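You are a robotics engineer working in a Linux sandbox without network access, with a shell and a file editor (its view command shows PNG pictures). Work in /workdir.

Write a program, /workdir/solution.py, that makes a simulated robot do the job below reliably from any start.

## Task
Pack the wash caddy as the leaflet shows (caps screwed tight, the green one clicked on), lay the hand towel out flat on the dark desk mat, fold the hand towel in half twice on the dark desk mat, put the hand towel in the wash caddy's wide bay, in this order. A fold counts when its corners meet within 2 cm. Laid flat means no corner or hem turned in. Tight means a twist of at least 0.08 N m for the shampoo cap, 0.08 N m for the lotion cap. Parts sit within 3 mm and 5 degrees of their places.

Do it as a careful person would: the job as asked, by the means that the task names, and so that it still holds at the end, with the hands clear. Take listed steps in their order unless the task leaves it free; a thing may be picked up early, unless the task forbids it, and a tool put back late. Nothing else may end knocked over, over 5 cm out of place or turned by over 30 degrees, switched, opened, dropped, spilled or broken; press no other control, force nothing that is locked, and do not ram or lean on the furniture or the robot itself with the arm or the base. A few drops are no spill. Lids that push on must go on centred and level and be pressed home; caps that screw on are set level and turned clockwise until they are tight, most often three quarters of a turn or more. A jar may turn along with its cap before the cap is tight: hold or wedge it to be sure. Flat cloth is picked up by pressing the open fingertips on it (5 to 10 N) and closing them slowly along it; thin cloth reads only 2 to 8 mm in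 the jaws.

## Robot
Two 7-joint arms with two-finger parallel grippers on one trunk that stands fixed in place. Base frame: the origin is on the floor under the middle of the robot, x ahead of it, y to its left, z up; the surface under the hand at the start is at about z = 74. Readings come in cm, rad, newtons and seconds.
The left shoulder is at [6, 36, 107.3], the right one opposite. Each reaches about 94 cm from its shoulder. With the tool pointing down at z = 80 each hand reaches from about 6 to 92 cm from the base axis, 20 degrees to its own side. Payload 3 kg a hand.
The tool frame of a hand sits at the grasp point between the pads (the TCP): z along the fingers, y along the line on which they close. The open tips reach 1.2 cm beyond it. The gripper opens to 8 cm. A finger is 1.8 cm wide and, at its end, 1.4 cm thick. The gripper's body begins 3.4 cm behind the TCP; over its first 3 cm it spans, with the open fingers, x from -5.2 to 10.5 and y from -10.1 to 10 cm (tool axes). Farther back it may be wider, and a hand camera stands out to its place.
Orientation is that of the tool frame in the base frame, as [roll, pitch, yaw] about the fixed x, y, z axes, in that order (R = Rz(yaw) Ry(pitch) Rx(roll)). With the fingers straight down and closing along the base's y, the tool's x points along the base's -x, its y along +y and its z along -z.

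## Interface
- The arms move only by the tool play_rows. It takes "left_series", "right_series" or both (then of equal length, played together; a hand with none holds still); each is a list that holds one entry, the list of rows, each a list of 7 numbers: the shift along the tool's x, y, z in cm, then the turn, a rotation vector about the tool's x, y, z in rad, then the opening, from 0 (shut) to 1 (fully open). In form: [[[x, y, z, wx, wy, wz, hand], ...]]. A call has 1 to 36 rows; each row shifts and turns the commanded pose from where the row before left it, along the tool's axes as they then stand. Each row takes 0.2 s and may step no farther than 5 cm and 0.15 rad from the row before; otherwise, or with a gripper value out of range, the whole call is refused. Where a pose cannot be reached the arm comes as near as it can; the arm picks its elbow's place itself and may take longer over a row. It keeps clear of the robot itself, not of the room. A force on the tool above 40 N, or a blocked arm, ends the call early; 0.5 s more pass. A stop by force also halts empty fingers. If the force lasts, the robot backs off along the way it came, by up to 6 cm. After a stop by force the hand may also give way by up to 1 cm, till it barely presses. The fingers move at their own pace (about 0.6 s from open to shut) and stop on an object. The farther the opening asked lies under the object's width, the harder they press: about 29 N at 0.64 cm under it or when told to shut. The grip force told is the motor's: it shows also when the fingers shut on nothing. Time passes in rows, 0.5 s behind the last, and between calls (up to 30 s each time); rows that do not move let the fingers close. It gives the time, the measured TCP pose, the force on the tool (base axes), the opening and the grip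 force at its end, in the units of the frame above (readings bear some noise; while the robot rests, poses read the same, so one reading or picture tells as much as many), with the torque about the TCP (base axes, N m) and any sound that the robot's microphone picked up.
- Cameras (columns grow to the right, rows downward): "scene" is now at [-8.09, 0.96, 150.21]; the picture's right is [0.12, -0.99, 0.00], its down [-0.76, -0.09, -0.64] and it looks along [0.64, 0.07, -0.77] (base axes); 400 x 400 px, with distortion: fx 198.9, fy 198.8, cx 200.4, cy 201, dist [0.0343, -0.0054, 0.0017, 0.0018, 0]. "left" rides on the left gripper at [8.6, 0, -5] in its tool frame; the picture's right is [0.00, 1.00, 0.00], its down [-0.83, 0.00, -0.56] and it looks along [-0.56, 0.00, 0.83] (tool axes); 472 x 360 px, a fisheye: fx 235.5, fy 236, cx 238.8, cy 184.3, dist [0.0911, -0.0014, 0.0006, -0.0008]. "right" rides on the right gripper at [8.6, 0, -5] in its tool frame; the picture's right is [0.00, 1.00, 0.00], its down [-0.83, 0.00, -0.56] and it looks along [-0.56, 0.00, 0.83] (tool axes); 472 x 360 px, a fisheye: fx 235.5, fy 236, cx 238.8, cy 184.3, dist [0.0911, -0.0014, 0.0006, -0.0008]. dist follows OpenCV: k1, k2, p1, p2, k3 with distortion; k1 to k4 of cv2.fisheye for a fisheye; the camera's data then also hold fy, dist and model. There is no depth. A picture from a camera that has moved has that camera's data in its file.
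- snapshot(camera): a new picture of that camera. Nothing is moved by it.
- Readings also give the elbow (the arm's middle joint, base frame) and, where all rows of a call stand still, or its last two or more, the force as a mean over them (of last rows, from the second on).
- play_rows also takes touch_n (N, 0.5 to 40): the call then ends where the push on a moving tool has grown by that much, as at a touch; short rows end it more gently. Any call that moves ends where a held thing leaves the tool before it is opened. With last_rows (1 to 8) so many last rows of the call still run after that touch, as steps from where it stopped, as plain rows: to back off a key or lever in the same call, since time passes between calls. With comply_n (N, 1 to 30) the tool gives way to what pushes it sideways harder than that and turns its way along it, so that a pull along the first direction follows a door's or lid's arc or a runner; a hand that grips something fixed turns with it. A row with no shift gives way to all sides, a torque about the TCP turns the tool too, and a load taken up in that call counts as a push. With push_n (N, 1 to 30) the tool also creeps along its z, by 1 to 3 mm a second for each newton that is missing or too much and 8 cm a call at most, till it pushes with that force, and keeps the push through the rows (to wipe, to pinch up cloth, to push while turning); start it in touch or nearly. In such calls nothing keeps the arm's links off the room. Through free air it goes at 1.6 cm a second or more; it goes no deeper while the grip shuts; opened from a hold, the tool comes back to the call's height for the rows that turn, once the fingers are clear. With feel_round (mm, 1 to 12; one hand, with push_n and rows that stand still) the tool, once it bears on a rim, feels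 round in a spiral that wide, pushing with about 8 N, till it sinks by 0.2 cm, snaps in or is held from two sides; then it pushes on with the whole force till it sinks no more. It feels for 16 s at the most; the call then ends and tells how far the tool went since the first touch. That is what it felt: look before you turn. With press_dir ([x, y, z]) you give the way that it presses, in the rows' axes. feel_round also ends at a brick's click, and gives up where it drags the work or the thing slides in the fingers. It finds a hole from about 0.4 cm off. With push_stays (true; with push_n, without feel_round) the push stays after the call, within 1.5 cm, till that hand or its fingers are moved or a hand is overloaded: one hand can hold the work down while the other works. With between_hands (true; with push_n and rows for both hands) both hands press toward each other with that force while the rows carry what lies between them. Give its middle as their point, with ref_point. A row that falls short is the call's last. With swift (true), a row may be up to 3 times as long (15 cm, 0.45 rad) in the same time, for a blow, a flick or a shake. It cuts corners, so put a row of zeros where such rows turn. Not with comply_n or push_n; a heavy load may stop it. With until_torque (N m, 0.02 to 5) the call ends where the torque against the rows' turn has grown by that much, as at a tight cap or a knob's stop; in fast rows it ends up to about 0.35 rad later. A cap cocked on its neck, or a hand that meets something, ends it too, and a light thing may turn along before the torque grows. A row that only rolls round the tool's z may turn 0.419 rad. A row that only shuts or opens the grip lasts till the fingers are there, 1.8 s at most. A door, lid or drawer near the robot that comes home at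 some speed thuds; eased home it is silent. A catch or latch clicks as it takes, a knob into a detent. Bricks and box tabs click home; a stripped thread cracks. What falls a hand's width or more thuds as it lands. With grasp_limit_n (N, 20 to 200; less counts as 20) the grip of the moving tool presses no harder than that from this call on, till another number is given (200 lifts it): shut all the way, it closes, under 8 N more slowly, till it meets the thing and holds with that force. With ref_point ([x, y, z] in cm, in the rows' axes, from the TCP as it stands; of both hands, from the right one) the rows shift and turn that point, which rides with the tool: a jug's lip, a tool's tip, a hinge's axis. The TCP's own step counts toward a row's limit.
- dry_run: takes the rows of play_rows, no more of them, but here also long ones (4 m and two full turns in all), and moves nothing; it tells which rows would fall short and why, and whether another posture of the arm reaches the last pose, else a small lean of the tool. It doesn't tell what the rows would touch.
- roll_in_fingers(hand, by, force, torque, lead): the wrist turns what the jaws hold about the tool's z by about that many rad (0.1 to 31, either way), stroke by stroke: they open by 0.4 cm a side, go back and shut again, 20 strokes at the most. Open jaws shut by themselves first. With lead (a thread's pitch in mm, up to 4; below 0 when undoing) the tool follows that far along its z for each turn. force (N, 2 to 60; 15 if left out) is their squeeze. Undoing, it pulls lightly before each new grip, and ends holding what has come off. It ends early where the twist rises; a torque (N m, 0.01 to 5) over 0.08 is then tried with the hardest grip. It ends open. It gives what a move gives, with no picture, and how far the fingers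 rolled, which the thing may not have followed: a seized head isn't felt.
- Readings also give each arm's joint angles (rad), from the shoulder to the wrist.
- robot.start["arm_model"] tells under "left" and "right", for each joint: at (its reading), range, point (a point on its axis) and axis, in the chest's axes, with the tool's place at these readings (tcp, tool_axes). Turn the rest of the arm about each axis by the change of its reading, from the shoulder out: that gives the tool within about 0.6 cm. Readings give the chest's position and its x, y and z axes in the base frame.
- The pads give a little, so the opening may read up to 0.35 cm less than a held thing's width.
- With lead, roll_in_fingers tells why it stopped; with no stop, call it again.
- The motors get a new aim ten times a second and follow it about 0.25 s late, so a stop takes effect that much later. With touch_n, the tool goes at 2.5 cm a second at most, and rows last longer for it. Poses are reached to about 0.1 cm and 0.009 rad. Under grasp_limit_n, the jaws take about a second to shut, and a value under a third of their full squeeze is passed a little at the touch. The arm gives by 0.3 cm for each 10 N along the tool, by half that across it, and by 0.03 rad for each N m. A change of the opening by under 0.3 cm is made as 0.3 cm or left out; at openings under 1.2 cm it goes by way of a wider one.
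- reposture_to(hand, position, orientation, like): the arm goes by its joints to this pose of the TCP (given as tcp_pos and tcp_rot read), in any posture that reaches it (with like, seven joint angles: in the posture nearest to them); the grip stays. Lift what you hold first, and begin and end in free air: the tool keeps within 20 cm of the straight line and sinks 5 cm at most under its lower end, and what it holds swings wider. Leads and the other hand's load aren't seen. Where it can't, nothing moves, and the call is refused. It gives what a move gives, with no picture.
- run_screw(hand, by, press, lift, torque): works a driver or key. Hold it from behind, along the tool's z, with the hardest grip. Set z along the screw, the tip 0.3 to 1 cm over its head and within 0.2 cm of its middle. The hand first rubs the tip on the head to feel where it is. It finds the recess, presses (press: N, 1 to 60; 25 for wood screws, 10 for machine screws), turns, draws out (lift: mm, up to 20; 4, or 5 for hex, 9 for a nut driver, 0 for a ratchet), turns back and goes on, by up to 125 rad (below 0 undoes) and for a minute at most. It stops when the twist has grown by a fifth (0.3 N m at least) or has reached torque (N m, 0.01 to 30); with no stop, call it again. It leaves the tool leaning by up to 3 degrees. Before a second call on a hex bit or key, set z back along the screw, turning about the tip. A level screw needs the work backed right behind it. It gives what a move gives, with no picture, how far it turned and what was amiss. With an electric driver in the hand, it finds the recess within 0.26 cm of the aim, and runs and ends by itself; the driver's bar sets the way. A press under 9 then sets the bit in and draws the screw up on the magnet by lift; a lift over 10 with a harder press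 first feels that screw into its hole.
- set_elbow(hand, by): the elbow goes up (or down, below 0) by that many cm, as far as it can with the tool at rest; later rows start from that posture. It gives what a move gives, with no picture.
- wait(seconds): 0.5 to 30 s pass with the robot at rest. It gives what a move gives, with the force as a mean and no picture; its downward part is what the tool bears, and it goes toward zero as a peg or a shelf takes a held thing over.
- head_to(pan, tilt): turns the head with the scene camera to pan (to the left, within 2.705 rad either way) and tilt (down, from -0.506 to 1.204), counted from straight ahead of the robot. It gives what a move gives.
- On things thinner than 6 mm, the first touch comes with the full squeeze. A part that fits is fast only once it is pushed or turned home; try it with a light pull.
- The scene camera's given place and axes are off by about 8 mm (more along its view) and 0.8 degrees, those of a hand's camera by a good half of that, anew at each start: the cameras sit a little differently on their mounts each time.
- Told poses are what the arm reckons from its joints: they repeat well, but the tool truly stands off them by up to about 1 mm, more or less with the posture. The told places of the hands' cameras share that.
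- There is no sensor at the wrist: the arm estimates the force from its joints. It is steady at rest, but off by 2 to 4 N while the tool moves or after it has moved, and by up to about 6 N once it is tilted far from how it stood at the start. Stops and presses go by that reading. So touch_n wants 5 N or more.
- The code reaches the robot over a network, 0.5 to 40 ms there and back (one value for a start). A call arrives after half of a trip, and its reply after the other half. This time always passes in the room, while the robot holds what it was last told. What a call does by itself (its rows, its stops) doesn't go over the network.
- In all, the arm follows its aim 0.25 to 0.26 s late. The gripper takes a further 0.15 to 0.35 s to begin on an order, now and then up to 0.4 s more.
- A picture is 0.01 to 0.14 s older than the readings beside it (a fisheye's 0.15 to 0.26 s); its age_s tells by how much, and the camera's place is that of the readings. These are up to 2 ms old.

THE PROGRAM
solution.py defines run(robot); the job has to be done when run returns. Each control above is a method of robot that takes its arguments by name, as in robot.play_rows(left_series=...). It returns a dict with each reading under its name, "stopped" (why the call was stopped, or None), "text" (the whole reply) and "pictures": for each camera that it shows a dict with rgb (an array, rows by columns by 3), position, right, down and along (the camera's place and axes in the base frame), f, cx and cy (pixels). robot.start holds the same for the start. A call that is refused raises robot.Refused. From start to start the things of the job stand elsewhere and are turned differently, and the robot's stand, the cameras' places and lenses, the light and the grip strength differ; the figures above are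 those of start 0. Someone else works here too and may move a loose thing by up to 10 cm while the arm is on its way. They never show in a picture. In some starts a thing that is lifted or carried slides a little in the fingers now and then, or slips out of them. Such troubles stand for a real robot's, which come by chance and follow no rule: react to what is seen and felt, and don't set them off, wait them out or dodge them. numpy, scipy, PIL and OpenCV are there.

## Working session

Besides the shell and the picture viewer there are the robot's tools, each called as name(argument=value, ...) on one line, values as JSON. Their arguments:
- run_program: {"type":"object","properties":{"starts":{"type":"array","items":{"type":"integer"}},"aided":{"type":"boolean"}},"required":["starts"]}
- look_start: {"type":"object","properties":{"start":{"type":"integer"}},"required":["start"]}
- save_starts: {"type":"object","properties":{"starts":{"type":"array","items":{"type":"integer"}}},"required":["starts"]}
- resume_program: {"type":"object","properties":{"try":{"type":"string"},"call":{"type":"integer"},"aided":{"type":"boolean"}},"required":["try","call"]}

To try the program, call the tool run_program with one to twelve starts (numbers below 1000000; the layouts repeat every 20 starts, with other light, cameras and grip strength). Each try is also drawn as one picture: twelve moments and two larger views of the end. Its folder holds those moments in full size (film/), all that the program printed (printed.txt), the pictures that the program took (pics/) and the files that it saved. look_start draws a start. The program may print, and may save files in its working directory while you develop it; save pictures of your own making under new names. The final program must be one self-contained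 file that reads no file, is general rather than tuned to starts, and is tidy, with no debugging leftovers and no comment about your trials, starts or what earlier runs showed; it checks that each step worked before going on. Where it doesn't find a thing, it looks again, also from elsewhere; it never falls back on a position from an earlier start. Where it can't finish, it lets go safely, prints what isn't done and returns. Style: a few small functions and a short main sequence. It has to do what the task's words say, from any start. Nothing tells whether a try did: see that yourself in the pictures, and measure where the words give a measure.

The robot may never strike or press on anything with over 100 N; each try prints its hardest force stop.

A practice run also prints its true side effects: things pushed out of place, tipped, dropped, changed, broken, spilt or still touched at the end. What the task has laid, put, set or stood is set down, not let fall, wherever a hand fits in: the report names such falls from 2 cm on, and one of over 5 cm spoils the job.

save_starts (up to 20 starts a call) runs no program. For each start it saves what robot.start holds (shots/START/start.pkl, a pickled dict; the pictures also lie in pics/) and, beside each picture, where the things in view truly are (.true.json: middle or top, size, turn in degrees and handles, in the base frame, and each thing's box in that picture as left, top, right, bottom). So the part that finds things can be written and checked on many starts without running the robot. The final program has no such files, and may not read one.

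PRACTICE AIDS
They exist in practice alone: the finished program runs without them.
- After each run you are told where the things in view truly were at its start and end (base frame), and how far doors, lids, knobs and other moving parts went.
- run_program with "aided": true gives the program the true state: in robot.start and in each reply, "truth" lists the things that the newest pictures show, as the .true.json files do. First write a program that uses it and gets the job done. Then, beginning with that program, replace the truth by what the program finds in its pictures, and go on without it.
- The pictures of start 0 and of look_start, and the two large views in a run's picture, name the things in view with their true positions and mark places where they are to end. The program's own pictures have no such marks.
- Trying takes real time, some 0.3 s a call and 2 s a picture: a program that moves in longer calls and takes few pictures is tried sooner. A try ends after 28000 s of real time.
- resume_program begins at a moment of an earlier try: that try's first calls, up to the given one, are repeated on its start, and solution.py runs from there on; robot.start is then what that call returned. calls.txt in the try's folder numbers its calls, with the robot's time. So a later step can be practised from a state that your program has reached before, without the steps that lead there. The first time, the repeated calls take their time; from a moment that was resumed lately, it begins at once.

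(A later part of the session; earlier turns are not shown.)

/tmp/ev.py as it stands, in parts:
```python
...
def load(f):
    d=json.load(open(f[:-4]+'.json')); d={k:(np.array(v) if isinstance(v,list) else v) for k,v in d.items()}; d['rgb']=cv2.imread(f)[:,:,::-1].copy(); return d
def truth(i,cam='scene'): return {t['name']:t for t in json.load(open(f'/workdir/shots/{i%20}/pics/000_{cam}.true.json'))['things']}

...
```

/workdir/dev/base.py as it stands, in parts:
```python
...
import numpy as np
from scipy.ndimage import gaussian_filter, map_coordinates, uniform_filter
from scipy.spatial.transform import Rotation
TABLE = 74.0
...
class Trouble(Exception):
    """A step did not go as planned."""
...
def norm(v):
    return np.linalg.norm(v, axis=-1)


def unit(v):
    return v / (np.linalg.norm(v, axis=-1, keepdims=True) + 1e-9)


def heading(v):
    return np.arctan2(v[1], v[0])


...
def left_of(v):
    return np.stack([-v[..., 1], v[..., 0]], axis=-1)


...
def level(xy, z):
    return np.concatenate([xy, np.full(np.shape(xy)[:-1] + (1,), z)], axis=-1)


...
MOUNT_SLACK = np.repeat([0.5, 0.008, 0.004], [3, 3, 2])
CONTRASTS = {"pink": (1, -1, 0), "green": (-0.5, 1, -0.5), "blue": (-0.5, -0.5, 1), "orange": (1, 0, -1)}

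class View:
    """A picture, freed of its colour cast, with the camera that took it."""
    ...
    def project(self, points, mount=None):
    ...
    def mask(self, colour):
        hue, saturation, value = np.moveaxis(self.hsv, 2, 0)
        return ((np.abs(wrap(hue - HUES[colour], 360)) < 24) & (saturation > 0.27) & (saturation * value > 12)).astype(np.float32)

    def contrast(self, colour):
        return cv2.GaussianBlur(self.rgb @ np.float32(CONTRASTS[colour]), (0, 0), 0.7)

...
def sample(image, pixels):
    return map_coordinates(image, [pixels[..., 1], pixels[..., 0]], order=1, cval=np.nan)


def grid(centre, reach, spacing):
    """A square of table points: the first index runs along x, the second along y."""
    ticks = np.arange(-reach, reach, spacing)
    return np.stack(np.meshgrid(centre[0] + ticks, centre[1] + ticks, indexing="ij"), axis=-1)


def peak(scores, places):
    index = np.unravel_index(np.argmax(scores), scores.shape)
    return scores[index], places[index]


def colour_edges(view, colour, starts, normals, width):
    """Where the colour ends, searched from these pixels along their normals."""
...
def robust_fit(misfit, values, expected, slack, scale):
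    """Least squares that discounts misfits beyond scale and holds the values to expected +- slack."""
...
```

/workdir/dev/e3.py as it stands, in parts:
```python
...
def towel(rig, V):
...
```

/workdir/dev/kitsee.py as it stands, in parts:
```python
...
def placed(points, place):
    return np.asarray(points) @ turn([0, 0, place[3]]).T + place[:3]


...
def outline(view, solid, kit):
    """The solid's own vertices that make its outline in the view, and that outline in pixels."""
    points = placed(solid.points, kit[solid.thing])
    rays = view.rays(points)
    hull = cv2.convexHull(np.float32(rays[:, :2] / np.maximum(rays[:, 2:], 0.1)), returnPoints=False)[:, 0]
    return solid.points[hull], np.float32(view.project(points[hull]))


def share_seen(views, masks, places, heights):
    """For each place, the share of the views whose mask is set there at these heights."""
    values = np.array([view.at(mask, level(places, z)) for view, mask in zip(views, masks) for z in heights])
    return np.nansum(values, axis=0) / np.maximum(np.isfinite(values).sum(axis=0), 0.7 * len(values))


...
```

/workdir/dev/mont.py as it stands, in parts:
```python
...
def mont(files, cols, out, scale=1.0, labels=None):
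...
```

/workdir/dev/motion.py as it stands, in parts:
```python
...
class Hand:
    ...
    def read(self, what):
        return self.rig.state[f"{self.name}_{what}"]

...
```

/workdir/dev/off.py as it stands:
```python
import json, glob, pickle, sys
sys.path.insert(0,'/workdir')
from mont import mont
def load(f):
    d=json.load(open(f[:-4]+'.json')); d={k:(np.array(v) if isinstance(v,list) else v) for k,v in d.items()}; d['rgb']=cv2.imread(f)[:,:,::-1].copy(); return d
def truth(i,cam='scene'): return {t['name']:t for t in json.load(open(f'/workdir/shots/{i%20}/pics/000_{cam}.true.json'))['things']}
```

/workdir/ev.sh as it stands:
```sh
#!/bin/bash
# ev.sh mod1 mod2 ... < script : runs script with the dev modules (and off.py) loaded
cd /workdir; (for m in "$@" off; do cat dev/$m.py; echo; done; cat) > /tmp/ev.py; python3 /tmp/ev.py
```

View /workdir/v/a.png

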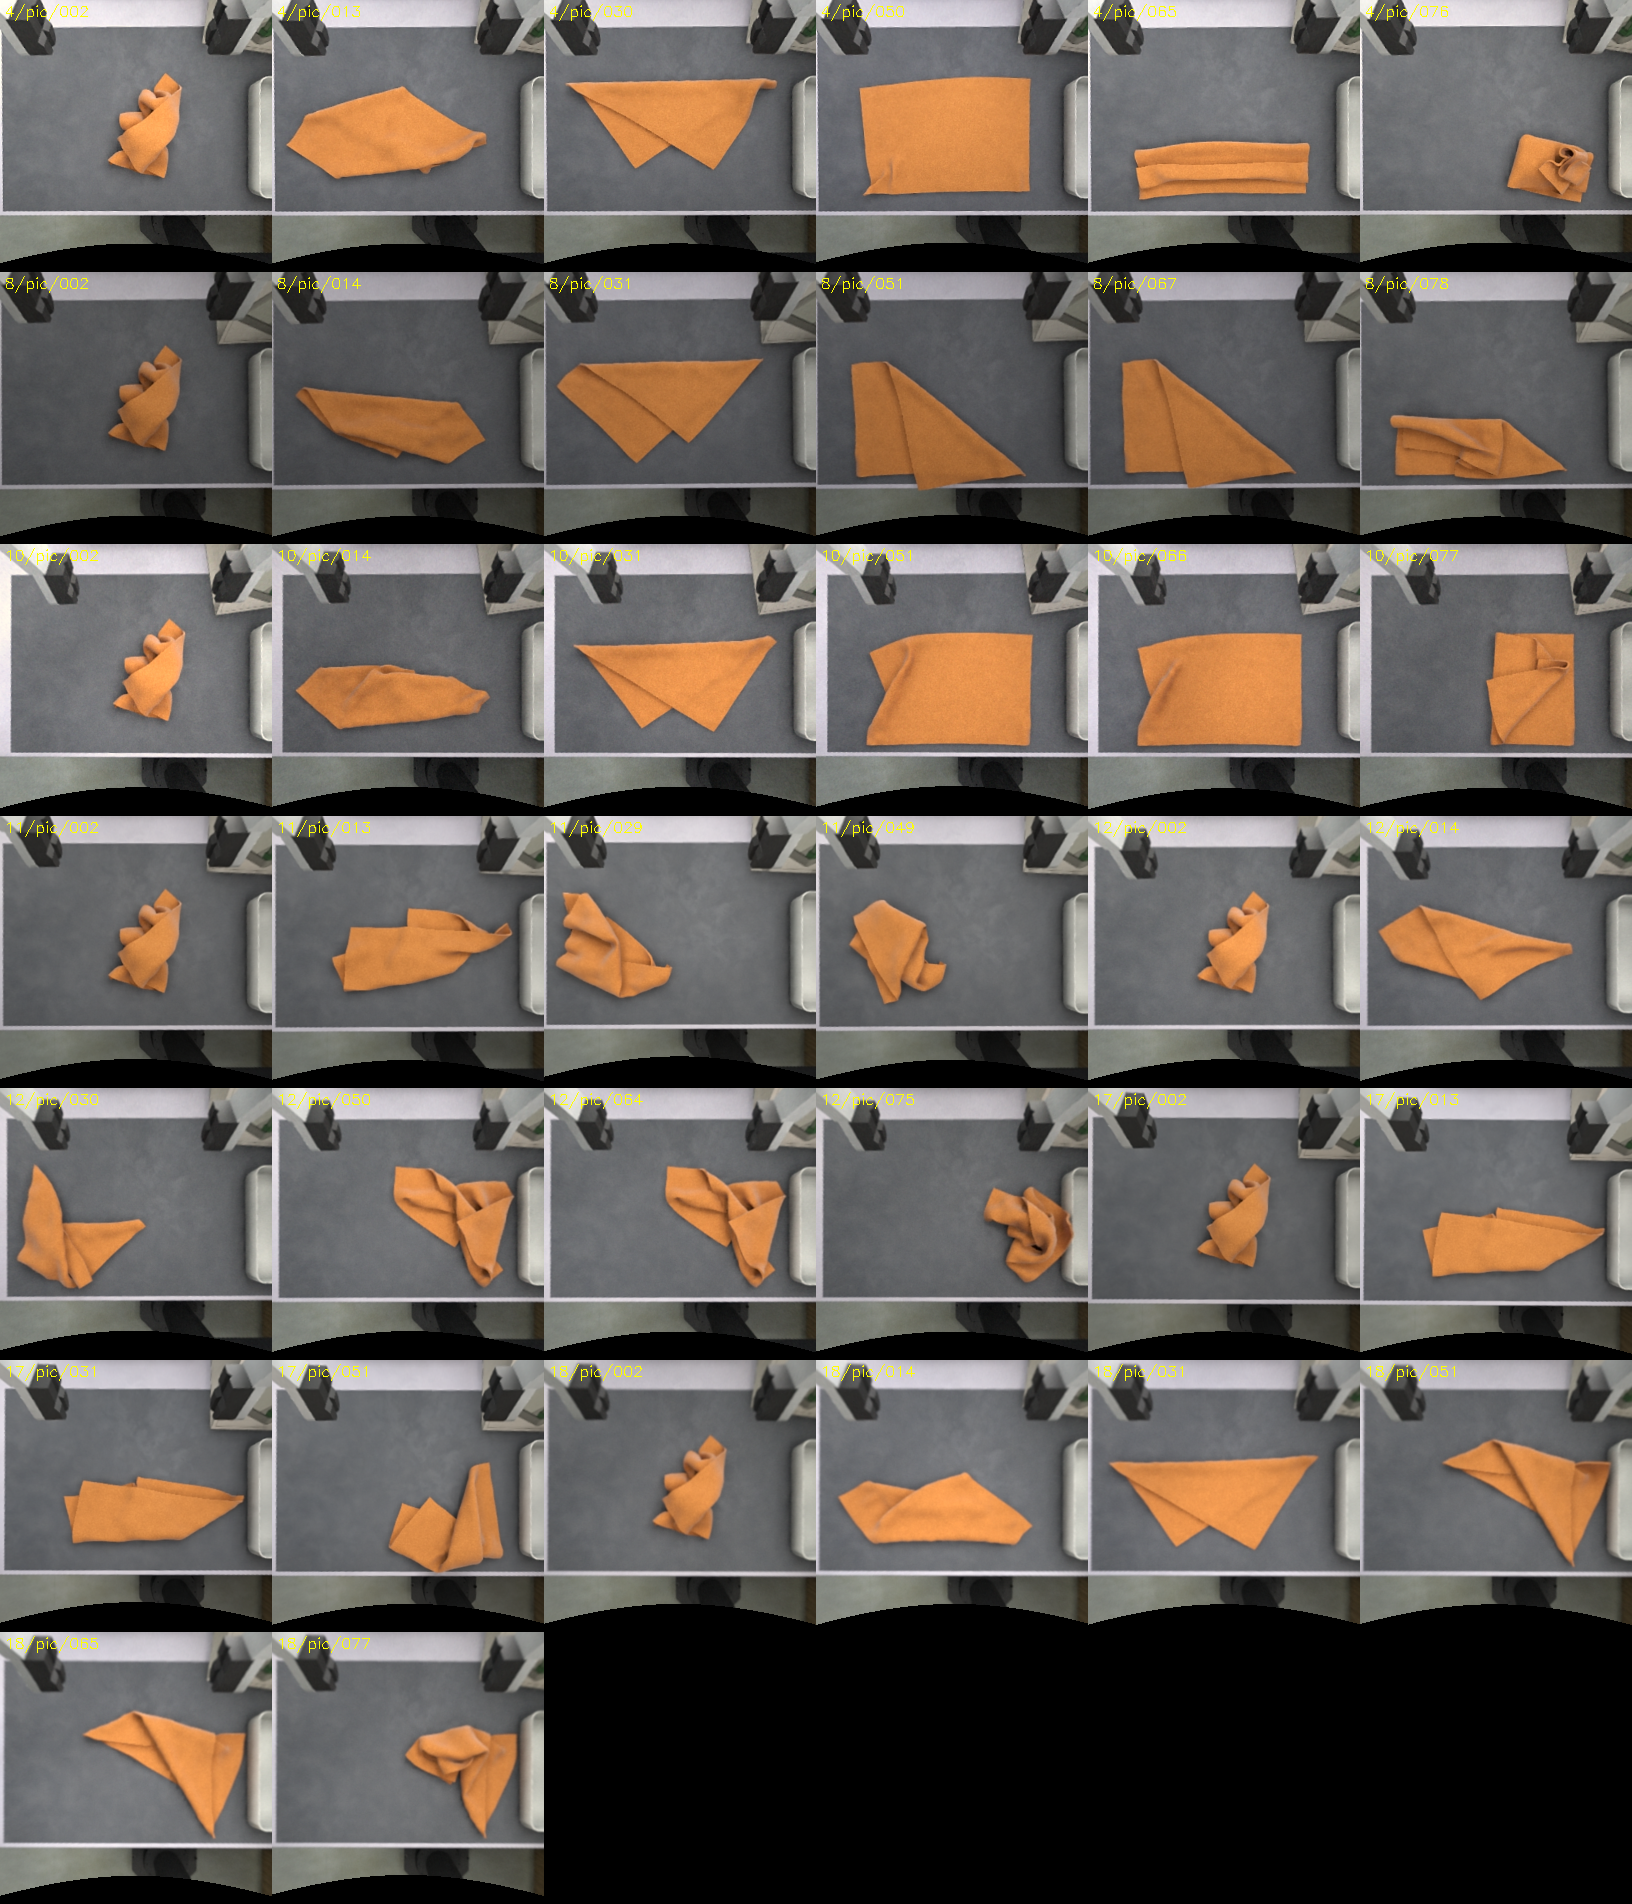

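```bash
cd /workdir; python3 - <<'P'
s=open('dev/base.py').read()
s=s.replace('''"orange": (1, 0, -1)}''','''"orange": (1, 0, -1), "dark": (-0.3, -0.3, -0.3)}''')
open('dev/base.py','w').write(s)
P
cat > dev/towelsee.py <<'P'
# ---------------------------------------------------------------- finding the mat and the towel

LONG, SHORT = 41.7, 27.5  # the towel's sides
CELL = 0.2  # the spacing of a view from above

Tip = namedtuple("Tip", "point inward angle square")  # square: a clean corner of the cloth


def towel_middle(view):
    places = grid((60, 10), 60, 1.0)
    cloth = share_seen([view], [view.mask("orange")], places, [TABLE + 2])
    lit = np.nan_to_num(view.at(view.hsv[..., 2], level(places, TABLE + 2)))
    score, middle = peak(gaussian_filter(cloth * lit, 5), places)
    return middle if score > 0.2 * np.median(view.hsv[..., 2]) else None


def rough_mat_corner(view, middle):
    """The mat's near left corner: where it first turns bright on the way out from the towel."""
    steps, across = np.arange(0, 55, 0.25), np.arange(-14, 14, 1.0)
    corner = []
    for way in np.array([(-1, 0), (0, 1)]):
        points = level(middle + steps[:, None, None] * way + across[:, None] * left_of(way), TABLE)
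        light = np.median(np.nan_to_num(view.at(view.rgb[..., 2], points)), axis=1)
        rise = light[6:] - light[:-6]
        if rise.max() < 0.3 * np.median(light[:60]):
            raise Trouble("cannot see the edge of the mat")
        corner.append(middle + steps[3 + np.argmax(rise)] * way)
    return np.array([corner[0][0], corner[1][1]])


def fit_mat(views, corner):
    """Fits the mat's near and left edges, and the camera's errors with them; gives their corner."""
    edge = np.array([(0, -y, 0) for y in range(2, 60)] + [(x, 0, 0) for x in range(2, 38)], float)
    outward = np.where(edge[:, :1] > 0, (0, 1, 0), (-1, 0, 0))
    start = values = np.r_[views[0].mount, corner, TABLE, 0]

    def misfit(values):
        return np.concatenate([np.sum((view.project(placed(points, values[8:]), values[:8]) - edges) * normals, axis=1)
                               for view, points, normals, edges in marks])

    for width in (20, 12, 6, 3):
        marks = []
        for view in views:
            here, out, along = (view.project(placed(edge + 0.1 * way, values[8:])) for way in (0, outward, np.cross(outward, (0, 0, 1))))
            normals = left_of(unit(along - here))
            normals *= np.sign(np.sum(normals * (out - here), axis=1))[:, None]
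            edges, found = colour_edges(view, "dark", here, normals, width)
            marks.append((view, edge[found], normals[found], edges[found]))
        values = robust_fit(misfit, values, start, np.r_[MOUNT_SLACK, 2, 2, 0, 0.05], width / 6)
        views[0].mount[:] = values[:8]
    return values[8:10]


class Towel:
    """The towel as a view from above shows it within a box of the table: outline, tips and dark lines."""

    def __init__(self, view, low, high, height=TABLE + 0.3):
        places = grid((low + high) / 2, np.max(high - low) / 2, CELL)
        self.origin = places[0, 0]
        orange, hue, light = (np.nan_to_num(view.at(image, level(places, height)))
                              for image in (view.contrast("orange"), view.mask("orange"), view.rgb[..., 0]))
        inside = (hue > 0.5) & np.all((places > low) & (places < high), axis=-1)
        if inside.sum() * CELL ** 2 < 60:
            raise Trouble("cannot see the towel")
        cloth = np.uint8(inside & (orange > 0.4 * np.median(orange[inside])))
        contour = max(cv2.findContours(cloth, cv2.RETR_EXTERNAL, cv2.CHAIN_APPROX_NONE)[0], key=cv2.contourArea)
        cloth = cv2.fillPoly(np.zeros_like(cloth), [contour], 1)
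        self.depth = cv2.distanceTransform(cloth, cv2.DIST_L2, 5) * CELL - cv2.distanceTransform(1 - cloth, cv2.DIST_L2, 5) * CELL
        self.spread = cloth.sum() * CELL ** 2 / (LONG * SHORT)
        self.middle = places[cloth > 0].mean(axis=0)
        light = gaussian_filter(light, 0.8)
        self.lines = (1 - light / np.maximum(cv2.morphologyEx(light, cv2.MORPH_CLOSE, np.ones((9, 9))), 1)) * (self.depth > 0.7)
        self.outline = self.even(self.origin + gaussian_filter(contour[:, 0, ::-1] * CELL, (1, 0), mode="wrap"))
        self.tips = list(self.find_tips())

    @staticmethod
    def even(ring):
        """The ring, anticlockwise and in steps of one cell."""
        ring = ring if cv2.contourArea(np.float32(ring), oriented=True) > 0 else ring[::-1]
        run = np.r_[0, np.cumsum(norm(np.diff(ring, axis=0)))]
        return np.transpose([np.interp(np.arange(0, run[-1], CELL), run, axis) for axis in ring.T])

    def find_tips(self, reach=20):
        ring = self.outline
        back, ahead = unit(np.roll(ring, reach, axis=0) - ring), unit(np.roll(ring, -reach, axis=0) - ring)
        angles = (heading(back.T) - heading(ahead.T)) % (2 * np.pi)
        for i in np.flatnonzero((angles == minimum_filter1d(angles, 2 * reach, mode="wrap")) & (angles < 2.3)):
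            (a, b), (c, d) = (ring.take(i + side * np.array([9, 30]), axis=0, mode="wrap") for side in (-1, 1))
            square = abs(unit(b - a) @ unit(d - c)) < 0.3
            apex = a + (b - a) * (left_of(d - c) @ (c - a)) / (left_of(d - c) @ (b - a)) if square else ring[i]
            square = square and norm(apex - ring[i]) < 0.9
            yield Tip(apex if square else ring[i], unit(back[i] + ahead[i]), angles[i], square)

    def at(self, image, points):
        return np.nan_to_num(sample(image, (points - self.origin)[..., ::-1] / CELL), nan=-1)

    def edge_between(self, a, b):
        """The share of the way from a to b along which an edge of the cloth shows, outlined or as a dark line."""
        points = np.linspace(a, b, 80)[6:-6, None] + np.arange(-1.4, 1.5, CELL)[:, None] * left_of(unit(b - a))
        line = uniform_filter(self.at(self.lines, points), (5, 1)).max(axis=1) > 0.035
        depth = self.at(self.depth, points)
        return np.mean(line | ((depth.min(axis=1) < 0) & (depth.max(axis=1) > 0)))

    def creases(self, margin):
        """The area of the dark lines farther than margin from the outline."""
        return np.sum((self.lines > 0.06) & (self.depth > margin)) * CELL ** 2

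    def size(self):
        return np.sort(cv2.minAreaRect(np.float32(self.outline))[1])
P
sed -i 's/from scipy.ndimage import gaussian_filter, map_coordinates, uniform_filter/from scipy.ndimage import gaussian_filter, map_coordinates, minimum_filter1d, uniform_filter/' dev/base.py
cat > dev/offt.py <<'P'
def draw(v,T,c,r=34,px=0.25):
    g=grid(c,r,px); im=np.stack([np.nan_to_num(v.at(v.rgb[...,k],level(g,74.3))) for k in (2,1,0)],-1); im=np.uint8(np.clip(im[::-1,::-1],0,255)).copy()
    P=lambda p:(int(len(g)-1-(p[1]-g[0,0,1])/px),int(len(g)-1-(p[0]-g[0,0,0])/px))
    if T is None: return im
    im[T.at(T.lines,g)[::-1,::-1]>0.06]=(255,0,0)
    for t in T.tips: cv2.circle(im,P(t.point),4,(0,255,0) if t.square else (0,0,255),1); cv2.line(im,P(t.point),P(t.point+3*t.inward),(255,255,255),1)
    for a,b in combinations(T.tips,2):
        d=norm(a.point-b.point)
        if 34<d<44.5 and T.edge_between(a.point,b.point)>0.45: cv2.putText(im,f'{d:.0f}/{T.edge_between(a.point,b.point):.2f}',P((a.point+b.point)/2+[0,8]),0,.4,(255,255,0),1)
    cv2.putText(im,f'{T.spread:.2f} {T.size().round(1)} c{T.creases(1.0):.1f} {T.creases(2.2):.1f}',(4,len(g)-6),0,.45,(255,255,255),1)
    return im
P
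cat > /tmp/t5.py <<'P'
fs=[f for s in (4,8,10,11,12,17,18) for f in sorted(glob.glob(f'runs/004_start{s}/pics/*left.png'))[1:] if load(f)['position'][2]>108 and load(f)['along'][2]<-0.9]
fs=[f for k,f in enumerate(fs) if k==0 or not f.endswith('002_left.png')][:26]+[f for r in ('006','009','012') for f in sorted(glob.glob(f'runs/{r}_start4/pics/*left.png')) if load(f)['position'][2]>108 and load(f)['along'][2]<-0.9][-4:]
ims=[];names=[]
for f in fs:
    p=load(f); v=View(p); i=int(f.split('start')[1].split('/')[0]); c=np.array(truth(i)['wash caddy']['centre'][:2])
    T=Towel(v,c+[-21,10],c+[30,78]); ims.append(draw(v,T,c+[0,45])); names.append(f[5:8]+f[14:-14].replace('/pic','')+f[-13:-9])
    if f.endswith('002_left.png') or f.endswith('013_left.png'): print(rough_mat_corner(v,T.middle)-c, end=' ')
mont(ims,6,'/workdir/v/a.png',1.0,names)
for i in range(20): print((towel_middle(View(load(f'shots/{i}/pics/000_scene.png')))-truth(i)['hand towel']['centre'][:2]).round(0),end='')
P
./ev.sh base kitsee towelsee offt < /tmp/t5.py
```

```text
[-17.62391147  76.14487921] [-17.69248594  75.27512936] [-17.46362836  75.3382871 ] [-17.75777695  75.39827676] [3. 2.][ 2. -0.][0. 0.][2. 2.][3. 2.][1. 0.][1. 0.][1. 0.][3. 2.][1. 2.][ 1. -0.][ 1. -0.][2. 0.][-1.  0.][2. 2.][1. 2.][0. 2.][2. 0.][-1.  2.][1. 2.]
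```

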